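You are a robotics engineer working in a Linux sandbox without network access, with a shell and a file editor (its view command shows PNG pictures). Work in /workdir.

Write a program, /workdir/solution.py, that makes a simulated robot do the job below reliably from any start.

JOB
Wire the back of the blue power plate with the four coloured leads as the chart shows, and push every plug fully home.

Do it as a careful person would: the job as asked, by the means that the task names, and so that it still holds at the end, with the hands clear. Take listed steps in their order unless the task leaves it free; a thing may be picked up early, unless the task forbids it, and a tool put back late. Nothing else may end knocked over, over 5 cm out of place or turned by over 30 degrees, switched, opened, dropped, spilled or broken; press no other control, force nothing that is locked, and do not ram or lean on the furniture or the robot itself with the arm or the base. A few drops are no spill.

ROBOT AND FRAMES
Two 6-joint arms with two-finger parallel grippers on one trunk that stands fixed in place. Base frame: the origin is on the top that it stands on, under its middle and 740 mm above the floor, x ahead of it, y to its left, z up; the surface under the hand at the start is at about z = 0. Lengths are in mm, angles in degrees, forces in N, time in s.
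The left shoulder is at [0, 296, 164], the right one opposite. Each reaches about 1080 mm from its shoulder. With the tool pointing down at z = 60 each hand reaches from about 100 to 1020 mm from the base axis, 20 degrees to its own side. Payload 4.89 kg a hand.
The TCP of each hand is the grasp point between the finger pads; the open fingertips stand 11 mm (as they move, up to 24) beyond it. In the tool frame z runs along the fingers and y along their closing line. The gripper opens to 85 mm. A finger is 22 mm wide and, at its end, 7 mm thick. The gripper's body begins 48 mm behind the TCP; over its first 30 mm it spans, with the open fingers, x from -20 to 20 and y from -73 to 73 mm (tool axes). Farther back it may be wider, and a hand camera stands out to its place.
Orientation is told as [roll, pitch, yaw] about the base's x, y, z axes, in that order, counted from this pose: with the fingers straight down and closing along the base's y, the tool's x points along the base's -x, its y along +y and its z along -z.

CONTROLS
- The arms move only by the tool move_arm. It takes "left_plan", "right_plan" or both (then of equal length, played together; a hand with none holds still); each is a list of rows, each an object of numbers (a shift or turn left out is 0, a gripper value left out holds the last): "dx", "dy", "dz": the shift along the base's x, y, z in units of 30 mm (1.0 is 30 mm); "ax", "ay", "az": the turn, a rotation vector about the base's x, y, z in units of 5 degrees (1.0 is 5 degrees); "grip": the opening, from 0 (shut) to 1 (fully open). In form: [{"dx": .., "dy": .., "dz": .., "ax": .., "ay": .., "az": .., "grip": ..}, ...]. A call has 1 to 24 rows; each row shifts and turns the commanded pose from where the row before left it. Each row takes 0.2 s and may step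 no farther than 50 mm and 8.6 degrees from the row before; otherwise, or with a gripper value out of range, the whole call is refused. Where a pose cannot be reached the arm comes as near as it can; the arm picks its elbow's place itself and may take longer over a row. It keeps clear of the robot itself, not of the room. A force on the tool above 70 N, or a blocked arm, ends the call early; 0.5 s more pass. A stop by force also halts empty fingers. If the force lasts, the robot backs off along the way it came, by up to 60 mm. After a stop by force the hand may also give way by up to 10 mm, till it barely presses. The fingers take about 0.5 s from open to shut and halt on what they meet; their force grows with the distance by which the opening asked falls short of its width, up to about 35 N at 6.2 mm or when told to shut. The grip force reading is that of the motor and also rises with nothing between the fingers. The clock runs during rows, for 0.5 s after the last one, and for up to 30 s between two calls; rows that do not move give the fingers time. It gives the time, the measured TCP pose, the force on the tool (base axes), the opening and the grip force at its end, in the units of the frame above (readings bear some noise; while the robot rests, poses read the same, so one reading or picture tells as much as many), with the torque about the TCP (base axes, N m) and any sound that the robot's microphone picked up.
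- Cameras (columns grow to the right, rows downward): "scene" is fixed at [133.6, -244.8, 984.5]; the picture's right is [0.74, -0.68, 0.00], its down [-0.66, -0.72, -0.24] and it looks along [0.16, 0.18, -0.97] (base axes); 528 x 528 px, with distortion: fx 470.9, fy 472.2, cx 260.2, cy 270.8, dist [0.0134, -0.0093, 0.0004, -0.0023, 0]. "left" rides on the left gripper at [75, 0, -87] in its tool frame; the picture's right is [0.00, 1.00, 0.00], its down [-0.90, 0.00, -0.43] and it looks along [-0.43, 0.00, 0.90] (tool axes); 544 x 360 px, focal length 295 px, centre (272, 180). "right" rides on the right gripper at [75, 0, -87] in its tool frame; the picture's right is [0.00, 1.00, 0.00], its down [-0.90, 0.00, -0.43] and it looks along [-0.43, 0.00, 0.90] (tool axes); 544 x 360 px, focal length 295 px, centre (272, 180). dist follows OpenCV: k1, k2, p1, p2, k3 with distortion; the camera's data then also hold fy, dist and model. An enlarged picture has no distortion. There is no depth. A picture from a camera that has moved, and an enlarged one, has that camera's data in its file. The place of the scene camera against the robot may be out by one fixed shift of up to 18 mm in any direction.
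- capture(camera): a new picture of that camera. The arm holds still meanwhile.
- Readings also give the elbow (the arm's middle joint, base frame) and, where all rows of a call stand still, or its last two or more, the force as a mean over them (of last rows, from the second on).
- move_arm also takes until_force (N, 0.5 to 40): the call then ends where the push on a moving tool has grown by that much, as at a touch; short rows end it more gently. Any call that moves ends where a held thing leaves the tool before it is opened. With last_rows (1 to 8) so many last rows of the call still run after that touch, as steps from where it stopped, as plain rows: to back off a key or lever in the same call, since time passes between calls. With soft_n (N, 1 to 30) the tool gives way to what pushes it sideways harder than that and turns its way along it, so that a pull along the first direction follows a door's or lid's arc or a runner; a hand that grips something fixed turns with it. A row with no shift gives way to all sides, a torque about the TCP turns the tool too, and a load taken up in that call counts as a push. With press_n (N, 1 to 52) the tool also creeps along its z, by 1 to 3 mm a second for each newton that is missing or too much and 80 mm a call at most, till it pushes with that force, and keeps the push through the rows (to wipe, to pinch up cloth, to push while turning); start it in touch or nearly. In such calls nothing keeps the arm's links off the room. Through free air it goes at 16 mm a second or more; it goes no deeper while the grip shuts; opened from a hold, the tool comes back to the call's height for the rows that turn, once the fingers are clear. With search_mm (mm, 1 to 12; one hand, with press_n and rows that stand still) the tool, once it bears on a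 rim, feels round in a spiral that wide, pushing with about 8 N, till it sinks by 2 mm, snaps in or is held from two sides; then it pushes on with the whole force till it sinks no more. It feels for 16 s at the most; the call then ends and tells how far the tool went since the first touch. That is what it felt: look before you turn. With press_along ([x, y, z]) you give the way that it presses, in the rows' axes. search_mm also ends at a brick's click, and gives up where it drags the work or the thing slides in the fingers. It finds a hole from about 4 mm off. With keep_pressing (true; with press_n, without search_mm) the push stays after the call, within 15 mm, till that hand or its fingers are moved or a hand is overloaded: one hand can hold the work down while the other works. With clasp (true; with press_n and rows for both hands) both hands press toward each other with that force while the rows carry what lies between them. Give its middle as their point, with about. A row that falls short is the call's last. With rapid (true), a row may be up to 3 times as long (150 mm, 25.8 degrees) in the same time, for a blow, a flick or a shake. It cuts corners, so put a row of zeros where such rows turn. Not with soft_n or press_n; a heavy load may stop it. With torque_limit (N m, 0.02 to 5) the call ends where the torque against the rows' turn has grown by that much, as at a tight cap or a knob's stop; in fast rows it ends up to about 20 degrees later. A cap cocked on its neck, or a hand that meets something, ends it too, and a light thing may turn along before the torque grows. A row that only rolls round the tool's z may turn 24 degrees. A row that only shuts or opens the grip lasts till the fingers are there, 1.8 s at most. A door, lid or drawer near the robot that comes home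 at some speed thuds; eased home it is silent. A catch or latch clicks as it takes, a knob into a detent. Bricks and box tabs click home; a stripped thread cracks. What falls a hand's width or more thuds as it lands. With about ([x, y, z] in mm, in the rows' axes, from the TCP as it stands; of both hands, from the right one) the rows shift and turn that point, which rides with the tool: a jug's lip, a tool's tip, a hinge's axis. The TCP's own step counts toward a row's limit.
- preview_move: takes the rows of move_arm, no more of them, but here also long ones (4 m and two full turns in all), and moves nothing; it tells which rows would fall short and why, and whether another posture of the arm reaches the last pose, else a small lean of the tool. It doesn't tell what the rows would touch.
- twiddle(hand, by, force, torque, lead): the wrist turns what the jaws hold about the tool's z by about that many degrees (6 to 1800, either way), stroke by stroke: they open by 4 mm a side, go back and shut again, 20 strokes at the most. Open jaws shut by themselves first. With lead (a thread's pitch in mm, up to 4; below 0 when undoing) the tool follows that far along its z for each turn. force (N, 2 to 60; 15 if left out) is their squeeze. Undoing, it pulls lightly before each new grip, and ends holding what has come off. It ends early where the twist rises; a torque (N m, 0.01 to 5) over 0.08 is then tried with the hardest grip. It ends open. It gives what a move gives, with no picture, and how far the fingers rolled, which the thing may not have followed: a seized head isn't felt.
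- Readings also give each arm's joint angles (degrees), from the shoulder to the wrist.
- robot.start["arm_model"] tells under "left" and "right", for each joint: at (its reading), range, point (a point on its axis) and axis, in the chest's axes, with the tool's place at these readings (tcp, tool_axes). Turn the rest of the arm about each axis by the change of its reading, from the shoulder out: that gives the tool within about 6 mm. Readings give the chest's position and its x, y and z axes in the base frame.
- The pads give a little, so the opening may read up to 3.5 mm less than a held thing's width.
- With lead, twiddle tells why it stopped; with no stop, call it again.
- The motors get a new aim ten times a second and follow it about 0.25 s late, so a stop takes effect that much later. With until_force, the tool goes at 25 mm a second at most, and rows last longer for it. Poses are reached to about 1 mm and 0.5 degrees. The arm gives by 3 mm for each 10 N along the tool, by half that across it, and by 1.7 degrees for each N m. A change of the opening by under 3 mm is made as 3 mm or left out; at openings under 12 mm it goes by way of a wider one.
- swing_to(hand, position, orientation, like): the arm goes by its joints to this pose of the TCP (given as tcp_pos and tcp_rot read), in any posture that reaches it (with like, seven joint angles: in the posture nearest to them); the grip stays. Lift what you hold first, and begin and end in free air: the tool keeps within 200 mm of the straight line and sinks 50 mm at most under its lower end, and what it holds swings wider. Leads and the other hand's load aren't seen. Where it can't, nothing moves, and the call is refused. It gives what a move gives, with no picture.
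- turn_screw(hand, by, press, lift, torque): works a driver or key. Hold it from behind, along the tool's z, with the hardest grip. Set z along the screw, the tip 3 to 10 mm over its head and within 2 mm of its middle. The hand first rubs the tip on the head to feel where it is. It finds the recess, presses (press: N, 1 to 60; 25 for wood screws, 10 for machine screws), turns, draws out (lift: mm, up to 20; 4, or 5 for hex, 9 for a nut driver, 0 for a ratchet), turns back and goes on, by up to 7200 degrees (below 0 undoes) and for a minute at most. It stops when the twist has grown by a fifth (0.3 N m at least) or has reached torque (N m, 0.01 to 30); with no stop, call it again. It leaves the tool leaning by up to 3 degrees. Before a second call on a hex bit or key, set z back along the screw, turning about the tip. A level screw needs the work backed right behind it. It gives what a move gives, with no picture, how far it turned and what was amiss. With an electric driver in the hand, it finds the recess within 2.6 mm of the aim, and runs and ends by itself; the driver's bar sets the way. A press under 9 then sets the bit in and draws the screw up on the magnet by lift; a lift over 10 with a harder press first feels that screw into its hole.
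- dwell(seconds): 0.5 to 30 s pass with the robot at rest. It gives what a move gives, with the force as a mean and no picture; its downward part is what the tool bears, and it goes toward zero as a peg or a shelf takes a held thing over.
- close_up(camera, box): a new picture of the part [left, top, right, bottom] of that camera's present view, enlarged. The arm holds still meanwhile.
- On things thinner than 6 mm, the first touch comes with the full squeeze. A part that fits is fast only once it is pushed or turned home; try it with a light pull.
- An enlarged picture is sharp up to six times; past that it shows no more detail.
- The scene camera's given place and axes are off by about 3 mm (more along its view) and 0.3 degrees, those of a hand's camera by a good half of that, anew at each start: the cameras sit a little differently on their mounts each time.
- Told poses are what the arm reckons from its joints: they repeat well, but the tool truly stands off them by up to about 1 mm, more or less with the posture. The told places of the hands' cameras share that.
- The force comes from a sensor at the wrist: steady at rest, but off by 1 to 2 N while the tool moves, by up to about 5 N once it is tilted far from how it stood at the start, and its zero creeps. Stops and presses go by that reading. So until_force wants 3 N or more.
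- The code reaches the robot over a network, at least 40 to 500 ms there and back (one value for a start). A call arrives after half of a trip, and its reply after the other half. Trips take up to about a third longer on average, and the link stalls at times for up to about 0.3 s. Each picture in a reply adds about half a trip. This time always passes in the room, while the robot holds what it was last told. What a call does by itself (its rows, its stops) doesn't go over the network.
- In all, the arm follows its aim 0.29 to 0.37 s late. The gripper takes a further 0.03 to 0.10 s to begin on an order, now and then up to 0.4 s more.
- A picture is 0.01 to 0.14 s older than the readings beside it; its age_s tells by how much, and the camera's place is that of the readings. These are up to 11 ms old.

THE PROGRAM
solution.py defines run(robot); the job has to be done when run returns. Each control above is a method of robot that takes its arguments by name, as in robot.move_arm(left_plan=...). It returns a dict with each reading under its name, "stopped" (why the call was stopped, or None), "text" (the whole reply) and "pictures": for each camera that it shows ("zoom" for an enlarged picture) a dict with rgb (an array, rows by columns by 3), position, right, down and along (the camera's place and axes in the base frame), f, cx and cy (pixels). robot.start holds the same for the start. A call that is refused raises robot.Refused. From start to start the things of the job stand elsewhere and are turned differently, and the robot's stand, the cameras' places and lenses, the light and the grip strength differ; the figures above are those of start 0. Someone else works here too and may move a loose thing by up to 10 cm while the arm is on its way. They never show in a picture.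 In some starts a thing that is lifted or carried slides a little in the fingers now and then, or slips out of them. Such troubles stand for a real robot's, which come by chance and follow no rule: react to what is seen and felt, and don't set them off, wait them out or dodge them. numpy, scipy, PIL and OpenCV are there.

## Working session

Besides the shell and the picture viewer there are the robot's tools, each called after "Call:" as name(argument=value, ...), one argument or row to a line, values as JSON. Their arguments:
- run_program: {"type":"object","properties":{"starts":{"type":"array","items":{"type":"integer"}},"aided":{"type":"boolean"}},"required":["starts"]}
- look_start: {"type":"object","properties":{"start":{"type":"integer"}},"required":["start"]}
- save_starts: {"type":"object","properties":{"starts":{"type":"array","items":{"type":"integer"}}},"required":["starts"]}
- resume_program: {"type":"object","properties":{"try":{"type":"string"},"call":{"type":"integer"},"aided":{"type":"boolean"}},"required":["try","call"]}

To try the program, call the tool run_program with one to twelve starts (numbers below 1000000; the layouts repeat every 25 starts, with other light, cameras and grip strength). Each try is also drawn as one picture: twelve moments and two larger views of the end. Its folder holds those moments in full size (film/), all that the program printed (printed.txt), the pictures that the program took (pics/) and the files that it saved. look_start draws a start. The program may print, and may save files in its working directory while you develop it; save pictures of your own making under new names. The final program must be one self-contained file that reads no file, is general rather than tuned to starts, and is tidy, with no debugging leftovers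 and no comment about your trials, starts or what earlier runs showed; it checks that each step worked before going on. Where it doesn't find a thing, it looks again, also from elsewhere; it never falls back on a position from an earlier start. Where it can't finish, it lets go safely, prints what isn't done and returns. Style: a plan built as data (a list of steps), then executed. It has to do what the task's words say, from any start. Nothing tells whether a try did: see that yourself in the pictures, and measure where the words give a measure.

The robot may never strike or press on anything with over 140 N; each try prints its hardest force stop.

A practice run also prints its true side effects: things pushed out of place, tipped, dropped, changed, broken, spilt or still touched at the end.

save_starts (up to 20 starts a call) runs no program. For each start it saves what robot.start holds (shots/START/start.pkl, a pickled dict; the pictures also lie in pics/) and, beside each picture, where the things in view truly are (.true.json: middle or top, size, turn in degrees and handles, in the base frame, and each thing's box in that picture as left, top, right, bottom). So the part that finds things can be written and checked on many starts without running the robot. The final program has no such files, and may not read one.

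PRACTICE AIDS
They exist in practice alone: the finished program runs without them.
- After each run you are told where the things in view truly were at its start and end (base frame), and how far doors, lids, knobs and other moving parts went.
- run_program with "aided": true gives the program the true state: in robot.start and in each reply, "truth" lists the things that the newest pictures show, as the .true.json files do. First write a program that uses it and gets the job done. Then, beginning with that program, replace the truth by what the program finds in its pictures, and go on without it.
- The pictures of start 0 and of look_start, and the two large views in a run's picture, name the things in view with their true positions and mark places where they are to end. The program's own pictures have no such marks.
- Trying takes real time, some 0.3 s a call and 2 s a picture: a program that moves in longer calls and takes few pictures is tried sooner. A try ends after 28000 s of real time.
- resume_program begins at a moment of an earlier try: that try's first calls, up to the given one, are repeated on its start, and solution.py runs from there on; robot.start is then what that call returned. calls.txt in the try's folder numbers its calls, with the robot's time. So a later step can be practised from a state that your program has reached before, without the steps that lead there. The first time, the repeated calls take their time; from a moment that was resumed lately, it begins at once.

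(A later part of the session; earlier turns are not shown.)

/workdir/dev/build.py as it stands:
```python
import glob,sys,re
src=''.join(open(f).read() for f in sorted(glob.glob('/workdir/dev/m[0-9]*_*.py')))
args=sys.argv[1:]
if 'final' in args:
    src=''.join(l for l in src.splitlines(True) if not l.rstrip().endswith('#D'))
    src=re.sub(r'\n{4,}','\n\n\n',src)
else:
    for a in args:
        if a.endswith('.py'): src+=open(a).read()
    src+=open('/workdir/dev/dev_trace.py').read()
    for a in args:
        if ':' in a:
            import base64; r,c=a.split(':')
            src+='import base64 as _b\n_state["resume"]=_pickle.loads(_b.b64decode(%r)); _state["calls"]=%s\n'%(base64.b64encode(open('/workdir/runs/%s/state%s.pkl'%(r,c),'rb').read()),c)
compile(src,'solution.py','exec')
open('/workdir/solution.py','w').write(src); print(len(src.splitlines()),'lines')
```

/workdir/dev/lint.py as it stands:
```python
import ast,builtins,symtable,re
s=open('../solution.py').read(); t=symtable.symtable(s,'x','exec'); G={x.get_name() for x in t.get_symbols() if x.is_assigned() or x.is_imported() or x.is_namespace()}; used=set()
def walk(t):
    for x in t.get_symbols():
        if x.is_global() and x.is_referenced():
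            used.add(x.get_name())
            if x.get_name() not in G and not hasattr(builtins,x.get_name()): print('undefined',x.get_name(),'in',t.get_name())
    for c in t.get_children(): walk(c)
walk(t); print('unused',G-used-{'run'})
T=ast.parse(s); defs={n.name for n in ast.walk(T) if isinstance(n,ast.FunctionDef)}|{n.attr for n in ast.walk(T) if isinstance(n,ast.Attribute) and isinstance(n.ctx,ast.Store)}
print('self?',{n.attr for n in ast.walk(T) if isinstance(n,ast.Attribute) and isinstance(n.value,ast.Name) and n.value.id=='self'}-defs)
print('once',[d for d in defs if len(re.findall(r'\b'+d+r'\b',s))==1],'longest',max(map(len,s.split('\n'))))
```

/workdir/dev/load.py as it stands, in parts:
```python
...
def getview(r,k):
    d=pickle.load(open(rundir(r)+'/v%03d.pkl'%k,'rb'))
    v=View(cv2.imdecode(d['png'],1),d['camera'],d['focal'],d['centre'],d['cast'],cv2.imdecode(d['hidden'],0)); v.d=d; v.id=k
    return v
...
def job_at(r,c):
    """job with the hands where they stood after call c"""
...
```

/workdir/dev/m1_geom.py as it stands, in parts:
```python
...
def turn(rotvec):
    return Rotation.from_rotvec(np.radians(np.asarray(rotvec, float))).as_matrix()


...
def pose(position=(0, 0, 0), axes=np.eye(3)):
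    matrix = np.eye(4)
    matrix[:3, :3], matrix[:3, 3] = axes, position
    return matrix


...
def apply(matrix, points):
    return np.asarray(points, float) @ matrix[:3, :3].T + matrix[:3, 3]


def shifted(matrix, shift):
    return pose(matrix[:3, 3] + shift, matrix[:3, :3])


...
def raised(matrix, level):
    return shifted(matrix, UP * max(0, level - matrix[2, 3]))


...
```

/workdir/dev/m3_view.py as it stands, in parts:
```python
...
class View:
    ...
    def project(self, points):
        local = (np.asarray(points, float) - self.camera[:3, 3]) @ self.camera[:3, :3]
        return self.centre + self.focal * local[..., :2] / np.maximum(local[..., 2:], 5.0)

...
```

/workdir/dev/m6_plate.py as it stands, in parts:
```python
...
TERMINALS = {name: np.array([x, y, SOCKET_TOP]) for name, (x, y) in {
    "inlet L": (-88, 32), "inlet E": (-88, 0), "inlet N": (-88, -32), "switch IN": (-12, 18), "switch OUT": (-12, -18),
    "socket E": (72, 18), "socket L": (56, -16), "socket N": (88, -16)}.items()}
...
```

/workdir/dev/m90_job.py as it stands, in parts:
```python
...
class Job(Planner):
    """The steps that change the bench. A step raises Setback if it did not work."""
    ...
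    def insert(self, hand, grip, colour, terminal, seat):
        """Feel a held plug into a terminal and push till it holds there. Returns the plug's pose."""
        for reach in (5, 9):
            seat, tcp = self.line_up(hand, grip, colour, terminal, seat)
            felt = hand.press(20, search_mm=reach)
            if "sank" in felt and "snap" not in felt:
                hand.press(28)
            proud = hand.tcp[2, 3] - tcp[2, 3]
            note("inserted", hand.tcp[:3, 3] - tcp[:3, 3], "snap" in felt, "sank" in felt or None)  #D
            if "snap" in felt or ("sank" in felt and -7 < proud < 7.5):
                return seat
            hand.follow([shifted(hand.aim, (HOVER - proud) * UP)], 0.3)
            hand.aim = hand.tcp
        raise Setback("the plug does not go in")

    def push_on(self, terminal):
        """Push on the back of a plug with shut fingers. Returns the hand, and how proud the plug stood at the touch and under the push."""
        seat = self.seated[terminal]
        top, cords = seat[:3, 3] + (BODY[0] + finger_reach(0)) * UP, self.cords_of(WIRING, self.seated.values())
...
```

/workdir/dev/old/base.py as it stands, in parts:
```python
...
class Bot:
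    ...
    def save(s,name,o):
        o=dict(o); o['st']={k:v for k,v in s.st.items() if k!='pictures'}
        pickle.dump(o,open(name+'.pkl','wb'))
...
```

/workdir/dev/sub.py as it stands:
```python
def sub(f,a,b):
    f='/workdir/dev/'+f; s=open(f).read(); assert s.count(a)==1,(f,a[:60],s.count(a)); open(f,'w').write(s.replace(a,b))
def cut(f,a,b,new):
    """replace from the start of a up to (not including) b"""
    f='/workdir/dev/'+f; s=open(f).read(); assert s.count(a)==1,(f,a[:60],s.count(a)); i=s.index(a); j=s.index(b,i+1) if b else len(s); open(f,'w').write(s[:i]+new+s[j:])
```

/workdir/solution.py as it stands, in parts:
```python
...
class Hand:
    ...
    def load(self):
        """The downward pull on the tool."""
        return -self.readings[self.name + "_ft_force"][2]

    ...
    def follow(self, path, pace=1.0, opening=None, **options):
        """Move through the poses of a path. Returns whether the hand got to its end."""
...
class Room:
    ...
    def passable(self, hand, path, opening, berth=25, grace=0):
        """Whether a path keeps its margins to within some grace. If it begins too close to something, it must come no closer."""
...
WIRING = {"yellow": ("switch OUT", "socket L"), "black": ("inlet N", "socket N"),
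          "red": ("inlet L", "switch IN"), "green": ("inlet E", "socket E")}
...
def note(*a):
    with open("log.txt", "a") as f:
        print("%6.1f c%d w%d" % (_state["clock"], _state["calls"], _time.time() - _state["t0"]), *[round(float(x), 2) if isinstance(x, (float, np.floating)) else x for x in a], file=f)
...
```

```bash
cd /workdir/dev; grep -n " c7[6-9][0-9] \| c80[01] " ../runs/041_start354/log.txt | cut -c1-210
```

```text
706:1290.0 c760 w1827    mv l 9  [611.7, 498.4, 424.2] [-0.2, -0.3, -0.2] F [-0.8, -0.1, -0.1] [0.03, -0.13, 0.01] o 85.2
707:1300.3 c761 w1852    mv r 23 {'until_force': 9} [413.6, 0.4, 104.8] [0.0, -0.3, 95.0] F [0.2, 0.1, 0.2] [-0.01, 0.01, 0.04] o 12.0
708:1300.3 c762 w1852    view 180 right [419.74 -74.02 190.64] [-0.04  0.44 -0.9 ] 770
709:1300.3 c762 w1852 in hand [180] red 0.4 [0.32 0.25 0.33 0.97] d [-1.42 -0.11 -0.99] [ 0.01 -0.07 -0.  ]
710:1301.7 c763 w1855    mv r 2  [413.6, 0.4, 104.8] [0.0, -0.3, 95.0] F [0.3, 0.2, 0.2] [-0.03, 0.03, 0.03] o 12.0
711:1303.2 c764 w1859    mv r 3 {'until_force': 5} [413.5, -0.7, 90.7] [0.1, 0.3, 95.0] F [0.4, -0.4, -0.2] [0.05, 0.05, 0.03] o 12.0
712:1303.2 c765 w1860    view 181 right [419.63 -74.44 177.03] [-0.04  0.43 -0.9 ] 864
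713:1306.7 c767 w1870    mv l 11  [412.3, 104.3, 162.3] [0.1, -29.6, -90.3] F [-0.3, -0.8, -0.3] [0.09, -0.03, 0.04] o 85.2
714:1306.7 c768 w1870    view 182 left [411.71 213.75 200.88] [-0.   -0.82 -0.57] 1560
715:1309.8 c770 w1880    mv l 8  [332.2, 115.5, 249.0] [15.6, -13.9, -81.8] F [-0.8, 0.2, -0.1] [-0.05, -0.13, 0.02] o 85.2
716:1309.8 c771 w1880    view 183 left [294.09 205.02 312.22] [ 0.33 -0.59 -0.74] 1770
717:1313.1 c773 w1888    mv l 11  [611.8, 498.7, 423.9] [-0.3, -0.2, -0.2] F [0.5, -0.1, -0.5] [0.02, 0.06, 0.02] o 85.2
718:1313.1 c773 w1888 under [181, 182, 183] red 0.0 [-0.01  0.09  8.  ]
719:1318.3 c774 w1902    mv r 5 {'press_n': 20, 'press_along': [0, 0, -1], 'search_mm': 5} [414.1, -1.8, 79.9] [0.8, -0.2, 95.1] F [0.2, 0.2, 0.9] [-0.02, 0.02, 0.03] o 12.0 the right tool went since the first 
720:1318.3 c774 w1902 inserted [ 0.5  -1.39  0.23] True True
721:1319.5 c775 w1905    mv r 1  [414.1, -1.8, 79.8] [0.8, -0.2, 95.1] F [0.4, 0.5, 0.1] [-0.09, 0.06, 0.03] o 18.9
722:1324.5 c776 w1915    mv r 7 {'until_force': 4.5} [415.6, -1.9, 179.9] [0.8, -0.2, 95.1] F [0.1, 0.2, -0.4] [-0.05, -0.01, 0.02] o 18.9
723:1325.6 c777 w1915    mv r 1  [415.6, -1.8, 179.9] [0.8, -0.2, 95.1] F [-0.1, 0.4, -0.4] [-0.07, -0.05, 0.01] o 0.0
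724:1327.5 c779 w1918    mv r 5  [413.5, 0.0, 122.3] [-0.2, 0.2, 59.9] F [0.3, 0.0, 0.0] [-0.01, 0.04, 0.01] o 0.0
725:1329.7 c780 w1924    mv r 5 {'until_force': 5} [413.5, -0.4, 92.6] [0.1, -0.2, 59.9] F [0.2, -0.2, 0.9] [-0.04, 0.02, 0.02] o 0.0 stopped in row 5 (right hand): the force on the tool changed by as much as w
726:1331.5 c781 w1929    mv r 5 {'press_n': 46, 'press_along': [0, 0, -1]} [413.6, -1.0, 91.5] [0.0, -0.2, 59.9] F [-9.5, -7.8, 44.6] [-0.28, 0.31, 0.02] o 0.0
727:1332.8 c782 w1932    mv r 3  [413.7, -0.8, 133.2] [0.1, -0.2, 59.9] F [0.0, 0.1, -0.6] [-0.01, 0.0, 0.01] o 0.0
728:1332.8 c782 w1932 pressed inlet L 0.7 -0.4
729:1332.8 c782 w1932 STEP push home the plug of inlet L
730:1335.2 c784 w1938    mv r 7  [413.3, -0.6, 122.2] [0.3, 0.1, 30.1] F [0.2, 0.0, 0.6] [-0.01, 0.03, 0.03] o 0.0
731:1337.4 c785 w1943    mv r 5 {'until_force': 5} [413.4, -0.2, 91.9] [-0.4, 0.0, 30.2] F [0.0, 0.1, 1.1] [-0.01, 0.0, 0.02] o 0.0 stopped in row 5 (right hand): the force on the tool changed by as much as was
732:1339.2 c786 w1947    mv r 5 {'press_n': 46, 'press_along': [0, 0, -1]} [413.5, 0.0, 91.6] [-0.5, -0.1, 30.2] F [-9.4, -7.7, 44.2] [-0.22, 0.27, 0.02] o 0.0
733:1340.5 c787 w1950    mv r 3  [413.4, -0.1, 133.1] [-0.4, 0.0, 30.1] F [0.2, 0.1, -0.4] [-0.03, 0.03, 0.0] o 0.0
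734:1340.5 c787 w1950 pressed inlet L 0.0 -0.3
735:1340.5 c787 w1950 STEP push home the plug of switch IN
736:1342.8 c789 w1955    mv r 7  [406.4, -77.0, 122.2] [0.1, 0.1, 0.2] F [0.1, 0.0, 0.0] [-0.02, 0.02, 0.04] o 0.0
737:1345.2 c790 w1960    mv r 5 {'until_force': 5} [407.4, -77.8, 92.5] [0.0, 0.0, -0.3] F [1.2, -0.2, 3.1] [-0.05, 0.02, 0.02] o 0.0 stopped in row 5 (right hand): the force on the tool changed by as much as w
738:1346.9 c791 w1965    mv r 5 {'press_n': 46, 'press_along': [0, 0, -1]} [407.9, -77.5, 91.6] [0.1, -0.1, -0.2] F [-7.9, -6.8, 46.6] [-0.17, 0.28, 0.04] o 0.0
739:1348.3 c792 w1968    mv r 3  [406.8, -77.5, 133.6] [0.1, 0.1, -0.3] F [0.4, 0.4, -0.7] [-0.04, 0.02, 0.03] o 0.0
740:1348.3 c792 w1968 pressed switch IN 0.69 -0.21
741:1350.6 c794 w1975    mv r 5  [415.8, -106.1, 257.9] [0.1, 25.3, -29.8] F [-0.9, 1.2, -0.7] [-0.18, -0.1, 0.05] o 85.2
742:1350.6 c795 w1976    view 184 right [390.51 -90.8  367.83] [ 0. -0. -1.] 457
743:1353.1 c797 w1978    mv r 5  [487.7, -164.0, 221.2] [-19.2, 49.3, -69.0] F [-2.2, 2.0, -0.2] [-0.25, -0.25, 0.02] o 85.2
744:1353.1 c798 w1979    view 185 right [ 519.74 -165.39  330.32] [-0.41  0.24 -0.88] 458
745:1355.6 c800 w1981    mv r 4  [488.5, -68.4, 234.4] [-30.3, 22.3, -72.6] F [-1.5, 0.8, -1.5] [-0.11, -0.11, 0.06] o 85.2
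746:1355.6 c801 w1981    view 186 right [518.84 -16.23 331.12] [-0.4  -0.23 -0.89] 458
747:1355.6 c801 w1982 SLID [ 16. -26.] 6.0
748:1355.6 c801 w1982 SETBACK the plate has slid
749:1355.6 c801 w1982 STEP push home the plug of switch IN
```

```bash
cd /workdir/dev; cat > q9.py <<'E'
exec(open('load.py').read())
J=job_at('041_start354',790)
ims=[]
for k in (181,183,184,185,186):
    v=getview('041_start354',k); im=v.rgb.copy()
    for n,t in TERMINALS.items():
        q=v.project(apply(J.plate,t)); cv2.circle(im,tuple(np.round(q).astype(int)),4,(255,0,255),1)
    ims.append(im)
ims.append(ims[0]*0)
from PIL import Image
Image.fromarray(np.vstack([np.hstack(ims[:3]),np.hstack(ims[3:])]).astype(np.uint8)).save('/workdir/v/a.png')
E
python3 q9.py
```

```text
(no output)
```

View /workdir/v/a.png

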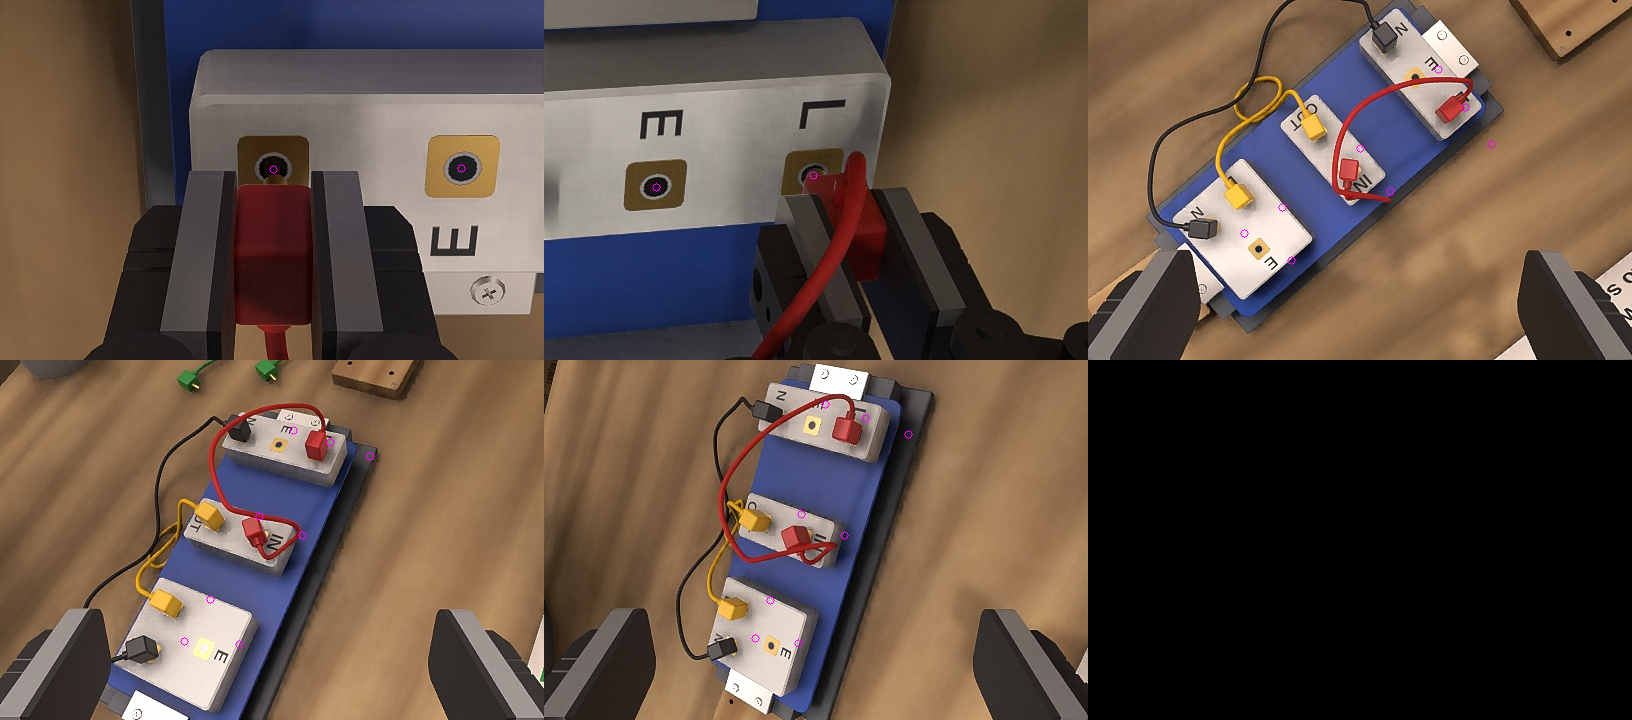

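```bash
cd /workdir/dev; cat > e.py <<'E'
from sub import *
sub('m90_job.py','''                hand.aim = hand.tcp
                note("pressed", terminal, touched, pushed)  #D
''','''                hand.aim = hand.tcp
                over_cords = raised(hand.aim, 195)
                if self.room.passable(hand, [hand.aim, over_cords], 0):
                    hand.follow([over_cords])
                note("pressed", terminal, touched, pushed)  #D
''')
E
python3 e.py; grep -n "def raised" -A4 m1_geom.py; python3 build.py final; python3 lint.py; wc ../solution.py; grep -n "#D\|note(\|trace_\|pickle\|open(" ../solution.py | head; cat > q8.py <<'E'
import sys,pickle,numpy as np
sys.path.insert(0,'/workdir')
import solution as S
from scipy.spatial.transform import Rotation as Ro
class R:
    Refused=RuntimeError
    start=pickle.load(open('/workdir/shots/0/start.pkl','rb'))
    st=dict(start)
    @classmethod
    def move_arm(c,left_plan,**o):
        p=np.array(c.st['left_tcp_pos'],float); r=Ro.from_euler('xyz',c.st['left_tcp_rot'],degrees=True)
        assert 1<=len(left_plan)<=24
        for w in left_plan:
            p+=30*np.array([w['dx'],w['dy'],w['dz']]); r=Ro.from_rotvec(5*np.array([w['ax'],w['ay'],w['az']]),degrees=True)*r
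        c.st.update(left_tcp_pos=p,left_tcp_rot=r.as_euler('xyz',degrees=True),text='',stopped=None); print(len(left_plan),p.round(),c.st['left_tcp_rot'].round(),o); return c.st
J=S.Job(R); h=J.hands[0]; a=h.aim
g=S.shifted(a@S.pose(axes=S.turn([80,20,50])),np.array([100,0,0.]))
print(h.follow([g],0.7,until_force=9)); print(h.follow([a],0.3)); print(h.follow([g],2.0,85))
E
python3 q8.py; tail -32 ../solution.py; cp ../solution.py old/final42.py; rm -rf ../__pycache__
```

```text
113:def raised(matrix, level):
114-    return shifted(matrix, UP * max(0, level - matrix[2, 3]))
115-
116-
117-def upright(tcp):
2548 lines
unused {'size'}
self? {'CELL', 'CORNER', 'SCALE'}
once [] longest 148
  2548  16940 138743 ../solution.py
1236:def trace_cord(points, frame, length):
1836:        line = trace_cord(own, plug.frame, length)
6 [596.  32. 357.] [-29.   2. -19.] {'until_force': 9}
6 [631.  32. 357.] [-57.  -5. -36.] {'until_force': 9}
6 [660.  32. 357.] [-79. -16. -47.] {'until_force': 9}
True
24 [600.  32. 357.] [-33.   2. -21.] {}
17 [560.  32. 357.] [-0. -0.  0.] {}
True
7 [660.  32. 357.] [-79. -16. -47.] {'rapid': True}
True
        wire = []
        for colour, terminals in WIRING.items():
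            wire += [Step(f"connect plug {count} of the {colour} lead", self.connect, (colour, count), 5) for count in (1, 2)]
            wire += [Step(f"push home the plug of {name}", self.confirm, (colour, name), 3) for name in terminals]
        check = [Step("look the plate over", self.inspect_plate)]
        return prepare + wire + 3 * (check + wire)


def attempt(step):
    """Try a step as often as it allows. Returns why it did not work, or None."""
    for _ in range(step.tries):
        try:
            return step.action(*step.arguments)
        except Setback as setback:
            print(f"Setback in the step '{step.title}': {setback}.")
            reason = setback
    return reason


def run(robot):
    job, outcomes, failed_at = Job(robot), {}, []
    for step in job.plan():
        outcomes[step.title] = attempt(step)
        if outcomes[step.title]:
            failed_at.append(job.rig.readings["clock"])
            stuck = failed_at.count(failed_at[-1]) > 2
            if step.vital or stuck or failed_at[-1] > PATIENCE:
                outcomes["the remaining steps"] = "they were given up"
                break
    outcomes["draw the hands clear"] = attempt(Step("draw the hands clear", job.finish))
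    undone = [f"Not done: {title} ({reason})." for title, reason in outcomes.items() if reason]
    print("\n".join(undone) or "All steps are done.")
```

```bash
cd /workdir; cmp solution.py dev/old/final42.py && echo same; ls runs | tail -3
```

```text
same
041_start367
041_start373
041_start374
```

Call:
run_program(
  starts=[377,382,383,384,386,387,388,389,390,392,393,394],
)

```text
start 377: the program ran to its end; ended at 2048 s after 1072 calls; force stops 0; side effects: none; picture: runs/042_start377/film.png
truly, at the start (base frame, mm): red lead middle [255.0, 75.0, 5.0]; red plug middle [301.0, 105.0, 6.0], turned -23.0 degrees; red plug middle [311.0, 67.0, 6.0], turned 104.0 degrees; green lead middle [553.0, -141.0, 19.0]; green plug middle [503.0, -140.0, 6.0], turned -101.0 degrees; green plug middle [497.0, -250.0, 6.0], turned 27.0 degrees; yellow lead middle [335.0, -364.0, 18.0]; yellow plug middle [293.0, -331.0, 6.0], turned 19.0 degrees; yellow plug middle [297.0, -375.0, 6.0], turned -144.0 degrees; black lead middle [338.0, -366.0, 11.0]; black plug middle [227.0, -350.0, 6.0], turned -161.0 degrees; black plug middle [301.0, -462.0, 6.0], turned -135.0 degrees; wiring chart middle [667.0, -196.0, 133.0], turned -86.0 degrees; clamped power plate middle [374.0, -183.0, 25.0], turned -85.0 degrees; light bulb middle [463.0, 200.0, 41.0], turned -85.0 degrees; shade ring middle [367.0, 157.0, 8.0], turned -85.0 degrees
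truly, at the end (base frame, mm): red lead middle [423.0, -161.0, 63.0]; red plug middle [400.0, -93.0, 54.0], turned -103.0 degrees; red plug middle [392.0, -171.0, 54.0], turned -162.0 degrees; green lead middle [431.0, -154.0, 48.0]; green plug middle [368.0, -95.0, 54.0], turned -56.0 degrees; green plug middle [399.0, -254.0, 54.0], turned -101.0 degrees; yellow lead middle [311.0, -197.0, 35.0]; yellow plug middle [362.0, -240.0, 54.0], turned 65.0 degrees; yellow plug middle [355.0, -173.0, 54.0], turned 67.0 degrees; black lead middle [281.0, -176.0, 29.0]; black plug middle [365.0, -272.0, 54.0], turned 51.0 degrees; black plug middle [335.0, -98.0, 54.0], turned 81.0 degrees
Setback in the step 'connect plug 1 of the yellow lead': the lead could only be laid in a handier place.
Setback in the step 'connect plug 1 of the red lead': the plug cannot be handed over.
All steps are done.

start 382: the program ran to its end; ended at 2293 s after 1225 calls; force stops 0; side effects: none; picture: runs/042_start382/film.png
truly, at the start (base frame, mm): red lead middle [452.0, 150.0, 7.0]; red plug middle [471.0, 78.0, 7.0], turned 31.0 degrees; red plug middle [502.0, 219.0, 7.0], turned -57.0 degrees; green lead middle [400.0, 106.0, 8.0]; green plug middle [351.0, 187.0, 6.0], turned 136.0 degrees; green plug middle [292.0, 84.0, 8.0], turned 163.0 degrees; yellow lead middle [513.0, -423.0, 5.0]; yellow plug middle [450.0, -383.0, 6.0], turned 29.0 degrees; yellow plug middle [511.0, -356.0, 6.0], turned -48.0 degrees; black lead middle [365.0, -206.0, 11.0]; black plug middle [494.0, -254.0, 6.0], turned -39.0 degrees; black plug middle [231.0, -140.0, 6.0], turned 165.0 degrees; wiring chart middle [631.0, -27.0, 133.0], turned -81.0 degrees; light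 bulb middle [403.0, 322.0, 41.0], turned -81.0 degrees; clamped power plate middle [345.0, -67.0, 25.0], turned -81.0 degrees; shade ring middle [310.0, 271.0, 8.0], turned -81.0 degrees
truly, at the end (base frame, mm): red lead middle [360.0, -40.0, 49.0]; red plug middle [362.0, -52.0, 54.0], turned -61.0 degrees; red plug middle [361.0, 25.0, 54.0], turned 78.0 degrees; green lead middle [369.0, -66.0, 68.0]; green plug middle [374.0, -137.0, 54.0], turned 157.0 degrees; green plug middle [332.0, 19.0, 54.0], turned -110.0 degrees; yellow lead middle [273.0, -91.0, 37.0]; yellow plug middle [337.0, -125.0, 54.0], turned 62.0 degrees; yellow plug middle [324.0, -59.0, 54.0], turned 88.0 degrees; black lead middle [267.0, -76.0, 27.0]; black plug middle [298.0, 14.0, 54.0], turned 101.0 degrees; black plug middle [343.0, -156.0, 54.0], turned 51.0 degrees
Setback in the step 'connect plug 1 of the red lead': the lead could only be laid in a handier place.
Setback in the step 'push home the plug of inlet E': the plug stood proud.
Setback in the step 'push home the plug of inlet E': the plug stood proud.
All steps are done.

start 383: the program ran to its end; ended at 1792 s after 1038 calls; force stops 0; side effects: none; picture: runs/042_start383/film.png
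truly, at the start (base frame, mm): red lead middle [494.0, -11.0, 8.0]; red plug middle [484.0, -128.0, 7.0], turned 88.0 degrees; red plug middle [458.0, 3.0, 8.0], turned 26.0 degrees; green lead middle [250.0, -22.0, 20.0]; green plug middle [225.0, -21.0, 7.0], turned -179.0 degrees; green plug middle [170.0, -57.0, 6.0], turned -53.0 degrees; yellow lead middle [331.0, -274.0, 31.0]; yellow plug middle [410.0, -258.0, 7.0], turned -46.0 degrees; yellow plug middle [250.0, -274.0, 7.0], turned -166.0 degrees; black lead middle [350.0, -332.0, 8.0]; black plug middle [354.0, -362.0, 6.0], turned -70.0 degrees; black plug middle [288.0, -374.0, 6.0], turned -157.0 degrees; wiring chart middle [621.0, -116.0, 133.0], turned -98.0 degrees; light bulb middle [493.0, 263.0, 41.0], turned -97.0 degrees; shade ring middle [390.0, 240.0, 8.0], turned -97.0 degrees; clamped power plate middle [330.0, -95.0, 25.0], turned -97.0 degrees
truly, at the end (base frame, mm): red lead middle [373.0, -53.0, 51.0]; red plug middle [374.0, -11.0, 54.0], turned -85.0 degrees; red plug middle [351.0, -85.0, 54.0], turned -81.0 degrees; green lead middle [355.0, -52.0, 81.0]; green plug middle [340.0, -7.0, 54.0], turned 38.0 degrees; green plug middle [341.0, -168.0, 54.0], turned -81.0 degrees; yellow lead middle [266.0, -100.0, 58.0]; yellow plug middle [313.0, -81.0, 54.0], turned 79.0 degrees; yellow plug middle [307.0, -148.0, 54.0], turned 69.0 degrees; black lead middle [263.0, -108.0, 38.0]; black plug middle [304.0, -181.0, 54.0], turned 130.0 degrees; black plug middle [308.0, -4.0, 54.0], turned 87.0 degrees; fuse board leaflet middle [704.0, 606.0, 133.0], turned -97.0 degrees; cable bush middle [506.0, 413.0, 11.0], turned -97.0 degrees
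Setback in the step 'connect plug 2 of the black lead': the lead could only be laid in a handier place.
Setback in the step 'connect plug 2 of the red lead': the plug that is held out is not in sight.
All steps are done.

start 384: the program ran to its end; ended at 2021 s after 1095 calls; force stops 0; side effects: none; picture: runs/042_start384/film.png
truly, at the start (base frame, mm): red lead middle [381.0, 93.0, 22.0]; red plug middle [317.0, 35.0, 6.0], turned 5.0 degrees; red plug middle [449.0, 163.0, 6.0], turned 21.0 degrees; green lead middle [244.0, 104.0, 3.0]; green plug middle [250.0, 195.0, 6.0], turned 3.0 degrees; green plug middle [171.0, 28.0, 6.0], turned -32.0 degrees; yellow lead middle [298.0, -363.0, 29.0]; yellow plug middle [325.0, -383.0, 6.0], turned -68.0 degrees; black lead middle [207.0, -96.0, 4.0]; black plug middle [192.0, -44.0, 6.0], turned 110.0 degrees; black plug middle [170.0, -68.0, 6.0], turned 24.0 degrees; wiring chart middle [610.0, -78.0, 133.0], turned -100.0 degrees; light bulb middle [490.0, 266.0, 41.0], turned -98.0 degrees; cable bush middle [497.0, 356.0, 11.0], turned -98.0 degrees; shade ring middle [386.0, 245.0, 8.0], turned -98.0 degrees; lamp holder middle [407.0, 323.0, 24.0], turned -98.0 degrees
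truly, at the end (base frame, mm): red lead middle [437.0, -103.0, 41.0]; red plug middle [388.0, -106.0, 54.0], turned -96.0 degrees; red plug middle [422.0, -37.0, 54.0], turned -171.0 degrees; green lead middle [393.0, -90.0, 59.0]; green plug middle [390.0, -28.0, 54.0], turned 104.0 degrees; green plug middle [364.0, -187.0, 54.0], turned -118.0 degrees; yellow lead middle [305.0, -108.0, 43.0]; yellow plug middle [334.0, -161.0, 54.0], turned 64.0 degrees; yellow plug middle [352.0, -95.0, 54.0], turned 45.0 degrees; black lead middle [298.0, -77.0, 36.0]; black plug middle [359.0, -18.0, 54.0], turned 56.0 degrees; black plug middle [326.0, -191.0, 54.0], turned 38.0 degrees; fuse board leaflet middle [707.0, 604.0, 133.0], turned -98.0 degrees; cable bush middle [506.0, 415.0, 11.0], turned -98.0 degrees; cable bush middle [497.0, 356.0, 11.0], turned -98.0 degrees
Setback in the step 'connect plug 2 of the red lead': the lead is caught.
Setback in the step 'look the plate over': the plate has slid.
All steps are done.

start 386: the program ran to its end; ended at 1441 s after 905 calls; force stops 0; side effects: none; picture: runs/042_start386/film.png
truly, at the start (base frame, mm): red lead middle [332.0, 32.0, 6.0]; red plug middle [451.0, 43.0, 7.0], turned 57.0 degrees; red plug middle [250.0, -13.0, 6.0], turned 115.0 degrees; green lead middle [406.0, 156.0, 8.0]; green plug middle [340.0, 174.0, 6.0], turned 139.0 degrees; green plug middle [462.0, 85.0, 6.0], turned -137.0 degrees; yellow lead middle [141.0, -226.0, 5.0]; yellow plug middle [210.0, -220.0, 6.0], turned 27.0 degrees; yellow plug middle [207.0, -266.0, 6.0], turned 91.0 degrees; black lead middle [296.0, -213.0, 19.0]; black plug middle [197.0, -167.0, 6.0], turned 136.0 degrees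; black plug middle [404.0, -202.0, 6.0], turned 34.0 degrees; wiring chart middle [615.0, -119.0, 133.0], turned -97.0 degrees; light bulb middle [506.0, 260.0, 41.0], turned -99.0 degrees; shade ring middle [402.0, 241.0, 8.0], turned -99.0 degrees; cable bush middle [516.0, 349.0, 11.0], turned -99.0 degrees
truly, at the end (base frame, mm): red lead middle [401.0, -29.0, 28.0]; red plug middle [348.0, -82.0, 54.0], turned -114.0 degrees; red plug middle [374.0, -9.0, 54.0], turned -114.0 degrees; green lead middle [381.0, -83.0, 45.0]; green plug middle [334.0, -164.0, 54.0], turned -85.0 degrees; green plug middle [342.0, -4.0, 54.0], turned -145.0 degrees; yellow lead middle [244.0, -97.0, 31.0]; yellow plug middle [310.0, -75.0, 54.0], turned 65.0 degrees; yellow plug middle [301.0, -143.0, 54.0], turned 67.0 degrees; black lead middle [252.0, -87.0, 45.0]; black plug middle [309.0, 2.0, 54.0], turned 63.0 degrees; black plug middle [296.0, -175.0, 54.0], turned 124.0 degrees; cable bush middle [516.0, 349.0, 11.0], turned -99.0 degrees
All steps are done.

start 387: the program ran to its end; ended at 1697 s after 996 calls; force stops 0; side effects: none; picture: runs/042_start387/film.png
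truly, at the start (base frame, mm): red lead middle [373.0, 122.0, 21.0]; red plug middle [369.0, 70.0, 6.0], turned -100.0 degrees; red plug middle [383.0, 199.0, 6.0], turned 68.0 degrees; green lead middle [512.0, 122.0, 11.0]; green plug middle [508.0, -9.0, 6.0], turned -93.0 degrees; green plug middle [529.0, 163.0, 7.0], turned -63.0 degrees; yellow lead middle [265.0, -429.0, 6.0]; yellow plug middle [271.0, -369.0, 6.0], turned -2.0 degrees; black lead middle [433.0, -146.0, 28.0]; black plug middle [489.0, -171.0, 6.0], turned 34.0 degrees; black plug middle [462.0, -107.0, 6.0], turned 75.0 degrees; wiring chart middle [644.0, -87.0, 133.0], turned -92.0 degrees; light bulb middle [475.0, 284.0, 41.0], turned -91.0 degrees; shade ring middle [374.0, 250.0, 8.0], turned -91.0 degrees; clamped power plate middle [336.0, -100.0, 25.0], turned -92.0 degrees; selector knob middle [280.0, 253.0, 11.0], turned -66.0 degrees
truly, at the end (base frame, mm): red lead middle [377.0, -69.0, 53.0]; red plug middle [356.0, -88.0, 54.0], turned -75.0 degrees; red plug middle [372.0, -13.0, 54.0], turned -95.0 degrees; green lead middle [379.0, -79.0, 65.0]; green plug middle [353.0, -172.0, 54.0], turned -91.0 degrees; green plug middle [340.0, -13.0, 54.0], turned -137.0 degrees; yellow lead middle [272.0, -130.0, 43.0]; yellow plug middle [317.0, -155.0, 54.0], turned 68.0 degrees; yellow plug middle [318.0, -87.0, 54.0], turned 73.0 degrees; black lead middle [273.0, -124.0, 26.0]; black plug middle [317.0, -188.0, 54.0], turned 142.0 degrees; black plug middle [306.0, -11.0, 54.0], turned 90.0 degrees; cable bush middle [473.0, 434.0, 11.0], turned -91.0 degrees
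All steps are done.

start 388: the program ran to its end; ended at 1630 s after 896 calls; force stops 0; side effects: none; picture: runs/042_start388/film.png
truly, at the start (base frame, mm): red lead middle [450.0, -38.0, 3.0]; red plug middle [464.0, 62.0, 6.0], turned -4.0 degrees; red plug middle [466.0, -129.0, 7.0], turned -166.0 degrees; green lead middle [244.0, 124.0, 13.0]; green plug middle [167.0, 43.0, 6.0], turned -163.0 degrees; green plug middle [160.0, 173.0, 6.0], turned 18.0 degrees; yellow lead middle [363.0, -284.0, 11.0]; yellow plug middle [428.0, -197.0, 6.0], turned 65.0 degrees; black lead middle [293.0, -216.0, 11.0]; black plug middle [201.0, -181.0, 6.0], turned -119.0 degrees; black plug middle [398.0, -131.0, 7.0], turned 3.0 degrees; wiring chart middle [612.0, -125.0, 133.0], turned -99.0 degrees; light bulb middle [496.0, 232.0, 41.0], turned -99.0 degrees; shade ring middle [392.0, 214.0, 8.0], turned -99.0 degrees; cable bush middle [506.0, 322.0, 11.0], turned -99.0 degrees; lamp holder middle [415.0, 292.0, 24.0], turned -99.0 degrees
truly, at the end (base frame, mm): red lead middle [378.0, -78.0, 46.0]; red plug middle [364.0, -36.0, 54.0], turned -86.0 degrees; red plug middle [337.0, -109.0, 54.0], turned -85.0 degrees; green lead middle [399.0, -99.0, 40.0]; green plug middle [332.0, -30.0, 54.0], turned -55.0 degrees; green plug middle [324.0, -191.0, 54.0], turned -85.0 degrees; yellow lead middle [241.0, -123.0, 33.0]; yellow plug middle [291.0, -170.0, 54.0], turned 66.0 degrees; yellow plug middle [300.0, -102.0, 54.0], turned 67.0 degrees; black lead middle [235.0, -120.0, 83.0]; black plug middle [299.0, -25.0, 54.0], turned 91.0 degrees; black plug middle [286.0, -201.0, 54.0], turned 37.0 degrees
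All steps are done.

start 389: the program ran to its end; ended at 1810 s after 1005 calls; force stops 0; side effects: none; picture: runs/042_start389/film.png
truly, at the start (base frame, mm): red lead middle [240.0, 170.0, 10.0]; red plug middle [314.0, 192.0, 6.0], turned -160.0 degrees; red plug middle [306.0, 149.0, 6.0], turned 169.0 degrees; green lead middle [433.0, 106.0, 10.0]; green plug middle [377.0, 190.0, 6.0], turned 8.0 degrees; green plug middle [427.0, 21.0, 6.0], turned 35.0 degrees; yellow lead middle [251.0, -407.0, 26.0]; yellow plug middle [348.0, -420.0, 6.0], turned -164.0 degrees; yellow plug middle [273.0, -406.0, 7.0], turned 167.0 degrees; black lead middle [469.0, -151.0, 22.0]; black plug middle [427.0, -237.0, 6.0], turned 25.0 degrees; black plug middle [397.0, -145.0, 6.0], turned 108.0 degrees; wiring chart middle [604.0, -140.0, 133.0], turned -99.0 degrees; light bulb middle [491.0, 249.0, 41.0], turned -99.0 degrees; shade ring middle [387.0, 230.0, 8.0], turned -99.0 degrees; clamped power plate middle [314.0, -103.0, 25.0], turned -99.0 degrees
truly, at the end (base frame, mm): red lead middle [393.0, -65.0, 34.0]; red plug middle [361.0, -21.0, 54.0], turned -99.0 degrees; red plug middle [335.0, -95.0, 54.0], turned -127.0 degrees; green lead middle [298.0, -108.0, 39.0]; green plug middle [328.0, -17.0, 54.0], turned 125.0 degrees; green plug middle [322.0, -177.0, 54.0], turned -99.0 degrees; yellow lead middle [233.0, -123.0, 29.0]; yellow plug middle [298.0, -88.0, 54.0], turned 77.0 degrees; yellow plug middle [289.0, -156.0, 54.0], turned 60.0 degrees; black lead middle [250.0, -117.0, 38.0]; black plug middle [296.0, -11.0, 54.0], turned 86.0 degrees; black plug middle [285.0, -189.0, 54.0], turned -173.0 degrees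; fuse board leaflet middle [714.0, 583.0, 133.0], turned -99.0 degrees; cable bush middle [509.0, 398.0, 11.0], turned -99.0 degrees
Setback in the step 'connect plug 2 of the red lead': the plug cannot be handed over.
All steps are done.

start 390: the program ran to its end; ended at 2133 s after 1123 calls; force stops 0; side effects: none; picture: runs/042_start390/film.png
truly, at the start (base frame, mm): red lead middle [346.0, 165.0, 14.0]; red plug middle [300.0, 142.0, 6.0], turned 103.0 degrees; red plug middle [303.0, 102.0, 6.0], turned 43.0 degrees; green lead middle [463.0, 106.0, 11.0]; green plug middle [460.0, 60.0, 6.0], turned -161.0 degrees; green plug middle [361.0, 136.0, 6.0], turned 76.0 degrees; yellow lead middle [261.0, -349.0, 15.0]; yellow plug middle [270.0, -295.0, 6.0], turned -152.0 degrees; yellow plug middle [291.0, -442.0, 6.0], turned -94.0 degrees; black lead middle [321.0, -384.0, 16.0]; black plug middle [268.0, -362.0, 6.0], turned -95.0 degrees; black plug middle [287.0, -495.0, 6.0], turned -62.0 degrees; light bulb middle [468.0, 226.0, 41.0], turned -89.0 degrees; wiring chart middle [654.0, -157.0, 133.0], turned -88.0 degrees; clamped power plate middle [358.0, -152.0, 25.0], turned -89.0 degrees; shade ring middle [369.0, 189.0, 8.0], turned -89.0 degrees
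truly, at the end (base frame, mm): red lead middle [445.0, -110.0, 33.0]; red plug middle [389.0, -63.0, 54.0], turned -88.0 degrees; red plug middle [377.0, -139.0, 54.0], turned -74.0 degrees; green lead middle [425.0, -180.0, 33.0]; green plug middle [379.0, -224.0, 54.0], turned -105.0 degrees; green plug middle [356.0, -65.0, 54.0], turned -134.0 degrees; yellow lead middle [301.0, -176.0, 44.0]; yellow plug middle [342.0, -208.0, 54.0], turned 61.0 degrees; yellow plug middle [339.0, -140.0, 54.0], turned 77.0 degrees; black lead middle [295.0, -177.0, 32.0]; black plug middle [344.0, -241.0, 54.0], turned -162.0 degrees; black plug middle [323.0, -65.0, 54.0], turned 95.0 degrees
Setback in the step 'connect plug 1 of the yellow lead': the lead could only be laid in a handier place.
Setback in the step 'connect plug 1 of the red lead': the plug cannot be handed over.
Setback in the step 'connect plug 1 of the red lead': the lead slipped out of the fingers.
All steps are done.

start 392: the program ran to its end; ended at 2235 s after 1195 calls; force stops 0; side effects: none; picture: runs/042_start392/film.png
truly, at the start (base frame, mm): red lead middle [356.0, -365.0, 12.0]; red plug middle [446.0, -452.0, 8.0], turned -70.0 degrees; green lead middle [278.0, -394.0, 9.0]; green plug middle [191.0, -521.0, 6.0], turned 87.0 degrees; green plug middle [398.0, -347.0, 8.0], turned 44.0 degrees; yellow lead middle [193.0, -820.0, 20.0]; yellow plug middle [135.0, -775.0, 6.0], turned -1.0 degrees; yellow plug middle [197.0, -790.0, 6.0], turned -113.0 degrees; black lead middle [466.0, -685.0, 5.0]; black plug middle [464.0, -588.0, 7.0], turned 9.0 degrees; black plug middle [456.0, -651.0, 9.0], turned 41.0 degrees; light bulb middle [459.0, -141.0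, 41.0], turned -90.0 degrees; cable bush middle [454.0, -51.0, 11.0], turned -90.0 degrees; cable bush middle [454.0, 9.0, 11.0], turned -90.0 degrees; voltmeter middle [369.0, -6.0, 17.0], turned -110.0 degrees; lamp holder middle [369.0, -96.0, 24.0], turned -90.0 degrees
truly, at the end (base frame, mm): red lead middle [391.0, -439.0, 55.0]; red plug middle [372.0, -429.0, 54.0], turned -133.0 degrees; red plug middle [358.0, -504.0, 54.0], turned -75.0 degrees; green lead middle [405.0, -495.0, 66.0]; green plug middle [358.0, -588.0, 54.0], turned -59.0 degrees; green plug middle [339.0, -429.0, 54.0], turned 136.0 degrees; yellow lead middle [286.0, -528.0, 30.0]; yellow plug middle [322.0, -504.0, 54.0], turned -24.0 degrees; yellow plug middle [322.0, -572.0, 54.0], turned 90.0 degrees; black lead middle [271.0, -509.0, 39.0]; black plug middle [307.0, -428.0, 54.0], turned 34.0 degrees; black plug middle [322.0, -605.0, 54.0], turned 136.0 degrees; fuse board leaflet middle [628.0, 224.0, 133.0], turned -90.0 degrees
Setback in the step 'connect plug 1 of the black lead': the lead could only be laid in a handier place.
Setback in the step 'connect plug 2 of the red lead': the lead could only be laid in a handier place.
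Setback in the step 'connect plug 1 of the green lead': the lead could only be laid in a handier place.
Setback in the step 'push home the plug of inlet E': the plug stood proud.
All steps are done.

start 393: the program ran to its end; ended at 2044 s after 1191 calls; force stops 0; side effects: none; picture: runs/042_start393/film.png
truly, at the start (base frame, mm): red lead middle [199.0, 46.0, 4.0]; red plug middle [210.0, 178.0, 6.0], turned 52.0 degrees; red plug middle [194.0, -81.0, 6.0], turned 13.0 degrees; green lead middle [350.0, -2.0, 12.0]; green plug middle [218.0, -17.0, 7.0], turned 121.0 degrees; green plug middle [420.0, -116.0, 6.0], turned 89.0 degrees; yellow lead middle [306.0, -261.0, 21.0]; yellow plug middle [416.0, -229.0, 7.0], turned -35.0 degrees; yellow plug middle [267.0, -284.0, 6.0], turned 147.0 degrees; black lead middle [468.0, -400.0, 18.0]; black plug middle [428.0, -282.0, 7.0], turned -70.0 degrees; black plug middle [452.0, -425.0, 7.0], turned 81.0 degrees; wiring chart middle [610.0, -179.0, 133.0], turned -92.0 degrees; light bulb middle [472.0, 237.0, 41.0], turned -94.0 degrees; shade ring middle [369.0, 209.0, 8.0], turned -94.0 degrees; clamped power plate middle [324.0, -128.0, 25.0], turned -94.0 degrees
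truly, at the end (base frame, mm): red lead middle [397.0, -76.0, 49.0]; red plug middle [364.0, -43.0, 54.0], turned -109.0 degrees; red plug middle [344.0, -117.0, 54.0], turned -78.0 degrees; green lead middle [408.0, -128.0, 37.0]; green plug middle [338.0, -201.0, 54.0], turned -95.0 degrees; green plug middle [331.0, -41.0, 54.0], turned -139.0 degrees; yellow lead middle [302.0, -167.0, 51.0]; yellow plug middle [306.0, -115.0, 54.0], turned 92.0 degrees; yellow plug middle [305.0, -182.0, 54.0], turned -45.0 degrees; black lead middle [272.0, -155.0, 46.0]; black plug middle [298.0, -38.0, 54.0], turned 96.0 degrees; black plug middle [302.0, -216.0, 54.0], turned -169.0 degrees
Setback in the step 'connect plug 2 of the red lead': the plug does not go in.
Setback in the step 'connect plug 2 of the green lead': the lead could only be laid in a handier place.
All steps are done.

start 394: the program ran to its end; ended at 1708 s after 1063 calls; force stops 0; side effects: none; picture: runs/042_start394/film.png
truly, at the start (base frame, mm): red lead middle [241.0, 171.0, 14.0]; red plug middle [266.0, 255.0, 6.0], turned -131.0 degrees; red plug middle [270.0, 214.0, 6.0], turned 178.0 degrees; green lead middle [453.0, 181.0, 4.0]; green plug middle [389.0, 194.0, 7.0], turned 112.0 degrees; green plug middle [460.0, 220.0, 8.0], turned 112.0 degrees; yellow lead middle [267.0, -151.0, 27.0]; yellow plug middle [245.0, -187.0, 6.0], turned 129.0 degrees; yellow plug middle [250.0, -225.0, 6.0], turned 157.0 degrees; black lead middle [453.0, -278.0, 10.0]; black plug middle [535.0, -336.0, 6.0], turned 20.0 degrees; black plug middle [522.0, -276.0, 6.0], turned 132.0 degrees; wiring chart middle [613.0, 33.0, 133.0], turned -86.0 degrees; light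 bulb middle [422.0, 349.0, 41.0], turned -86.0 degrees; shade ring middle [325.0, 307.0, 8.0], turned -86.0 degrees; clamped power plate middle [329.0, -31.0, 25.0], turned -82.0 degrees
truly, at the end (base frame, mm): red lead middle [361.0, -6.0, 45.0]; red plug middle [350.0, 61.0, 54.0], turned -83.0 degrees; red plug middle [345.0, -17.0, 54.0], turned 114.0 degrees; green lead middle [369.0, -9.0, 49.0]; green plug middle [316.0, 57.0, 54.0], turned 53.0 degrees; green plug middle [358.0, -100.0, 54.0], turned -97.0 degrees; yellow lead middle [273.0, -70.0, 26.0]; yellow plug middle [309.0, -21.0, 54.0], turned 81.0 degrees; yellow plug middle [320.0, -89.0, 54.0], turned 83.0 degrees; black lead middle [265.0, -81.0, 30.0]; black plug middle [325.0, -121.0, 54.0], turned 151.0 degrees; black plug middle [285.0, 51.0, 54.0], turned 171.0 degrees; fuse board leaflet middle [565.0, 725.0, 133.0], turned -86.0 degrees
Setback in the step 'connect plug 2 of the yellow lead': the lead slipped out of the fingers.
Setback in the step 'connect plug 1 of the red lead': the lead could only be laid in a handier place.
All steps are done.
```

```bash
cd /workdir/dev; cat > q8.py <<'E'
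import sys,itertools,glob,json,numpy as np
sys.dont_write_bytecode=True
sys.path.insert(0,'/workdir')
import solution as S
E={377:dict(red=[(400,-93),(392,-171)],green=[(368,-95),(399,-254)],yellow=[(362,-240),(355,-173)],black=[(365,-272),(335,-98)]),
382:dict(red=[(362,-52),(361,25)],green=[(374,-137),(332,19)],yellow=[(337,-125),(324,-59)],black=[(298,14),(343,-156)]),
383:dict(red=[(374,-11),(351,-85)],green=[(340,-7),(341,-168)],yellow=[(313,-81),(307,-148)],black=[(304,-181),(308,-4)]),
384:dict(red=[(388,-106),(422,-37)],green=[(390,-28),(364,-187)],yellow=[(334,-161),(352,-95)],black=[(359,-18),(326,-191)]),
386:dict(red=[(348,-82),(374,-9)],green=[(334,-164),(342,-4)],yellow=[(310,-75),(301,-143)],black=[(309,2),(296,-175)]),
387:dict(red=[(356,-88),(372,-13)],green=[(353,-172),(340,-13)],yellow=[(317,-155),(318,-87)],black=[(317,-188),(306,-11)]),
388:dict(red=[(364,-36),(337,-109)],green=[(332,-30),(324,-191)],yellow=[(291,-170),(300,-102)],black=[(299,-25),(286,-201)]),
389:dict(red=[(361,-21),(335,-95)],green=[(328,-17),(322,-177)],yellow=[(298,-88),(289,-156)],black=[(296,-11),(285,-189)]),
390:dict(red=[(389,-63),(377,-139)],green=[(379,-224),(356,-65)],yellow=[(342,-208),(339,-140)],black=[(344,-241),(323,-65)]),
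392:dict(red=[(372,-429),(358,-504)],green=[(358,-588),(339,-429)],yellow=[(322,-504),(322,-572)],black=[(307,-428),(322,-605)]),
393:dict(red=[(364,-43),(344,-117)],green=[(338,-201),(331,-41)],yellow=[(306,-115),(305,-182)],black=[(298,-38),(302,-216)]),
394:dict(red=[(350,61),(345,-17)],green=[(316,57),(358,-100)],yellow=[(309,-21),(320,-89)],black=[(325,-121),(285,51)])}
print(S.WIRING)
for s,d in E.items():
    best=None
    A=np.array([S.TERMINALS[t][:2] for c in d for t in S.WIRING[c]],float)
    for f in itertools.product((1,-1),repeat=4):
        B=np.array([p for c,k in zip(d,f) for p in d[c][::k]],float)
        a,b=(A-A.mean(0))@[1,1j],(B-B.mean(0))@[1,1j]; r=(a.conj()*b).sum(); r/=abs(r)
        e=np.abs(a*r-b).max(); o=B.mean(0)@[1,1j]-A.mean(0)@[1,1j]*r
        if best is None or e<best[0]: best=(round(e,1),round(o.real),round(o.imag),round(np.degrees(np.angle(r))))
    print(s,best)
E
python3 q8.py; grep -h -o '"[^"]*power plate[^}]*' ../shots/9/pics/*.true.json | head -2; ls ../runs/042_start384 ../runs/*_start{9,34,59,84,109,134,159,184,209,234,259,284} -d 2>/dev/null
```

```text
{'yellow': ('switch OUT', 'socket L'), 'black': ('inlet N', 'socket N'), 'red': ('inlet L', 'switch IN'), 'green': ('inlet E', 'socket E')}
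377 (np.float64(1.2), 374, -183, -86)
382 (np.float64(1.8), 345, -67, -81)
383 (np.float64(1.6), 330, -95, -97)
384 (np.float64(1.4), 366, -112, -106)
386 (np.float64(1.4), 327, -90, -100)
387 (np.float64(1.4), 336, -100, -92)
388 (np.float64(1.4), 317, -117, -100)
389 (np.float64(1.2), 315, -103, -99)
390 (np.float64(1.5), 358, -152, -89)
392 (np.float64(1.2), 339, -516, -90)
393 (np.float64(1.5), 325, -128, -94)
394 (np.float64(1.5), 329, -31, -82)
"clamped power plate", "centre": [366.0, -108.0, 25.0], "size": [270.0, 124.0, 50.0], "yaw": -106.0, "tilt": 0, "foot_top_z": [0.0, 50.0], "box": [129, 0, 217, 26]
"clamped power plate", "centre": [366.0, -108.0, 25.0], "size": [270.0, 124.0, 50.0], "yaw": -106.0, "tilt": 0, "foot_top_z": [0.0, 50.0], "box": [442, 0, 544, 37]
../runs/018_start9
../runs/026_start159
../runs/030_start159
../runs/031_start209
../runs/032_start209
../runs/034_start259
../runs/035_start284
../runs/042_start384
```

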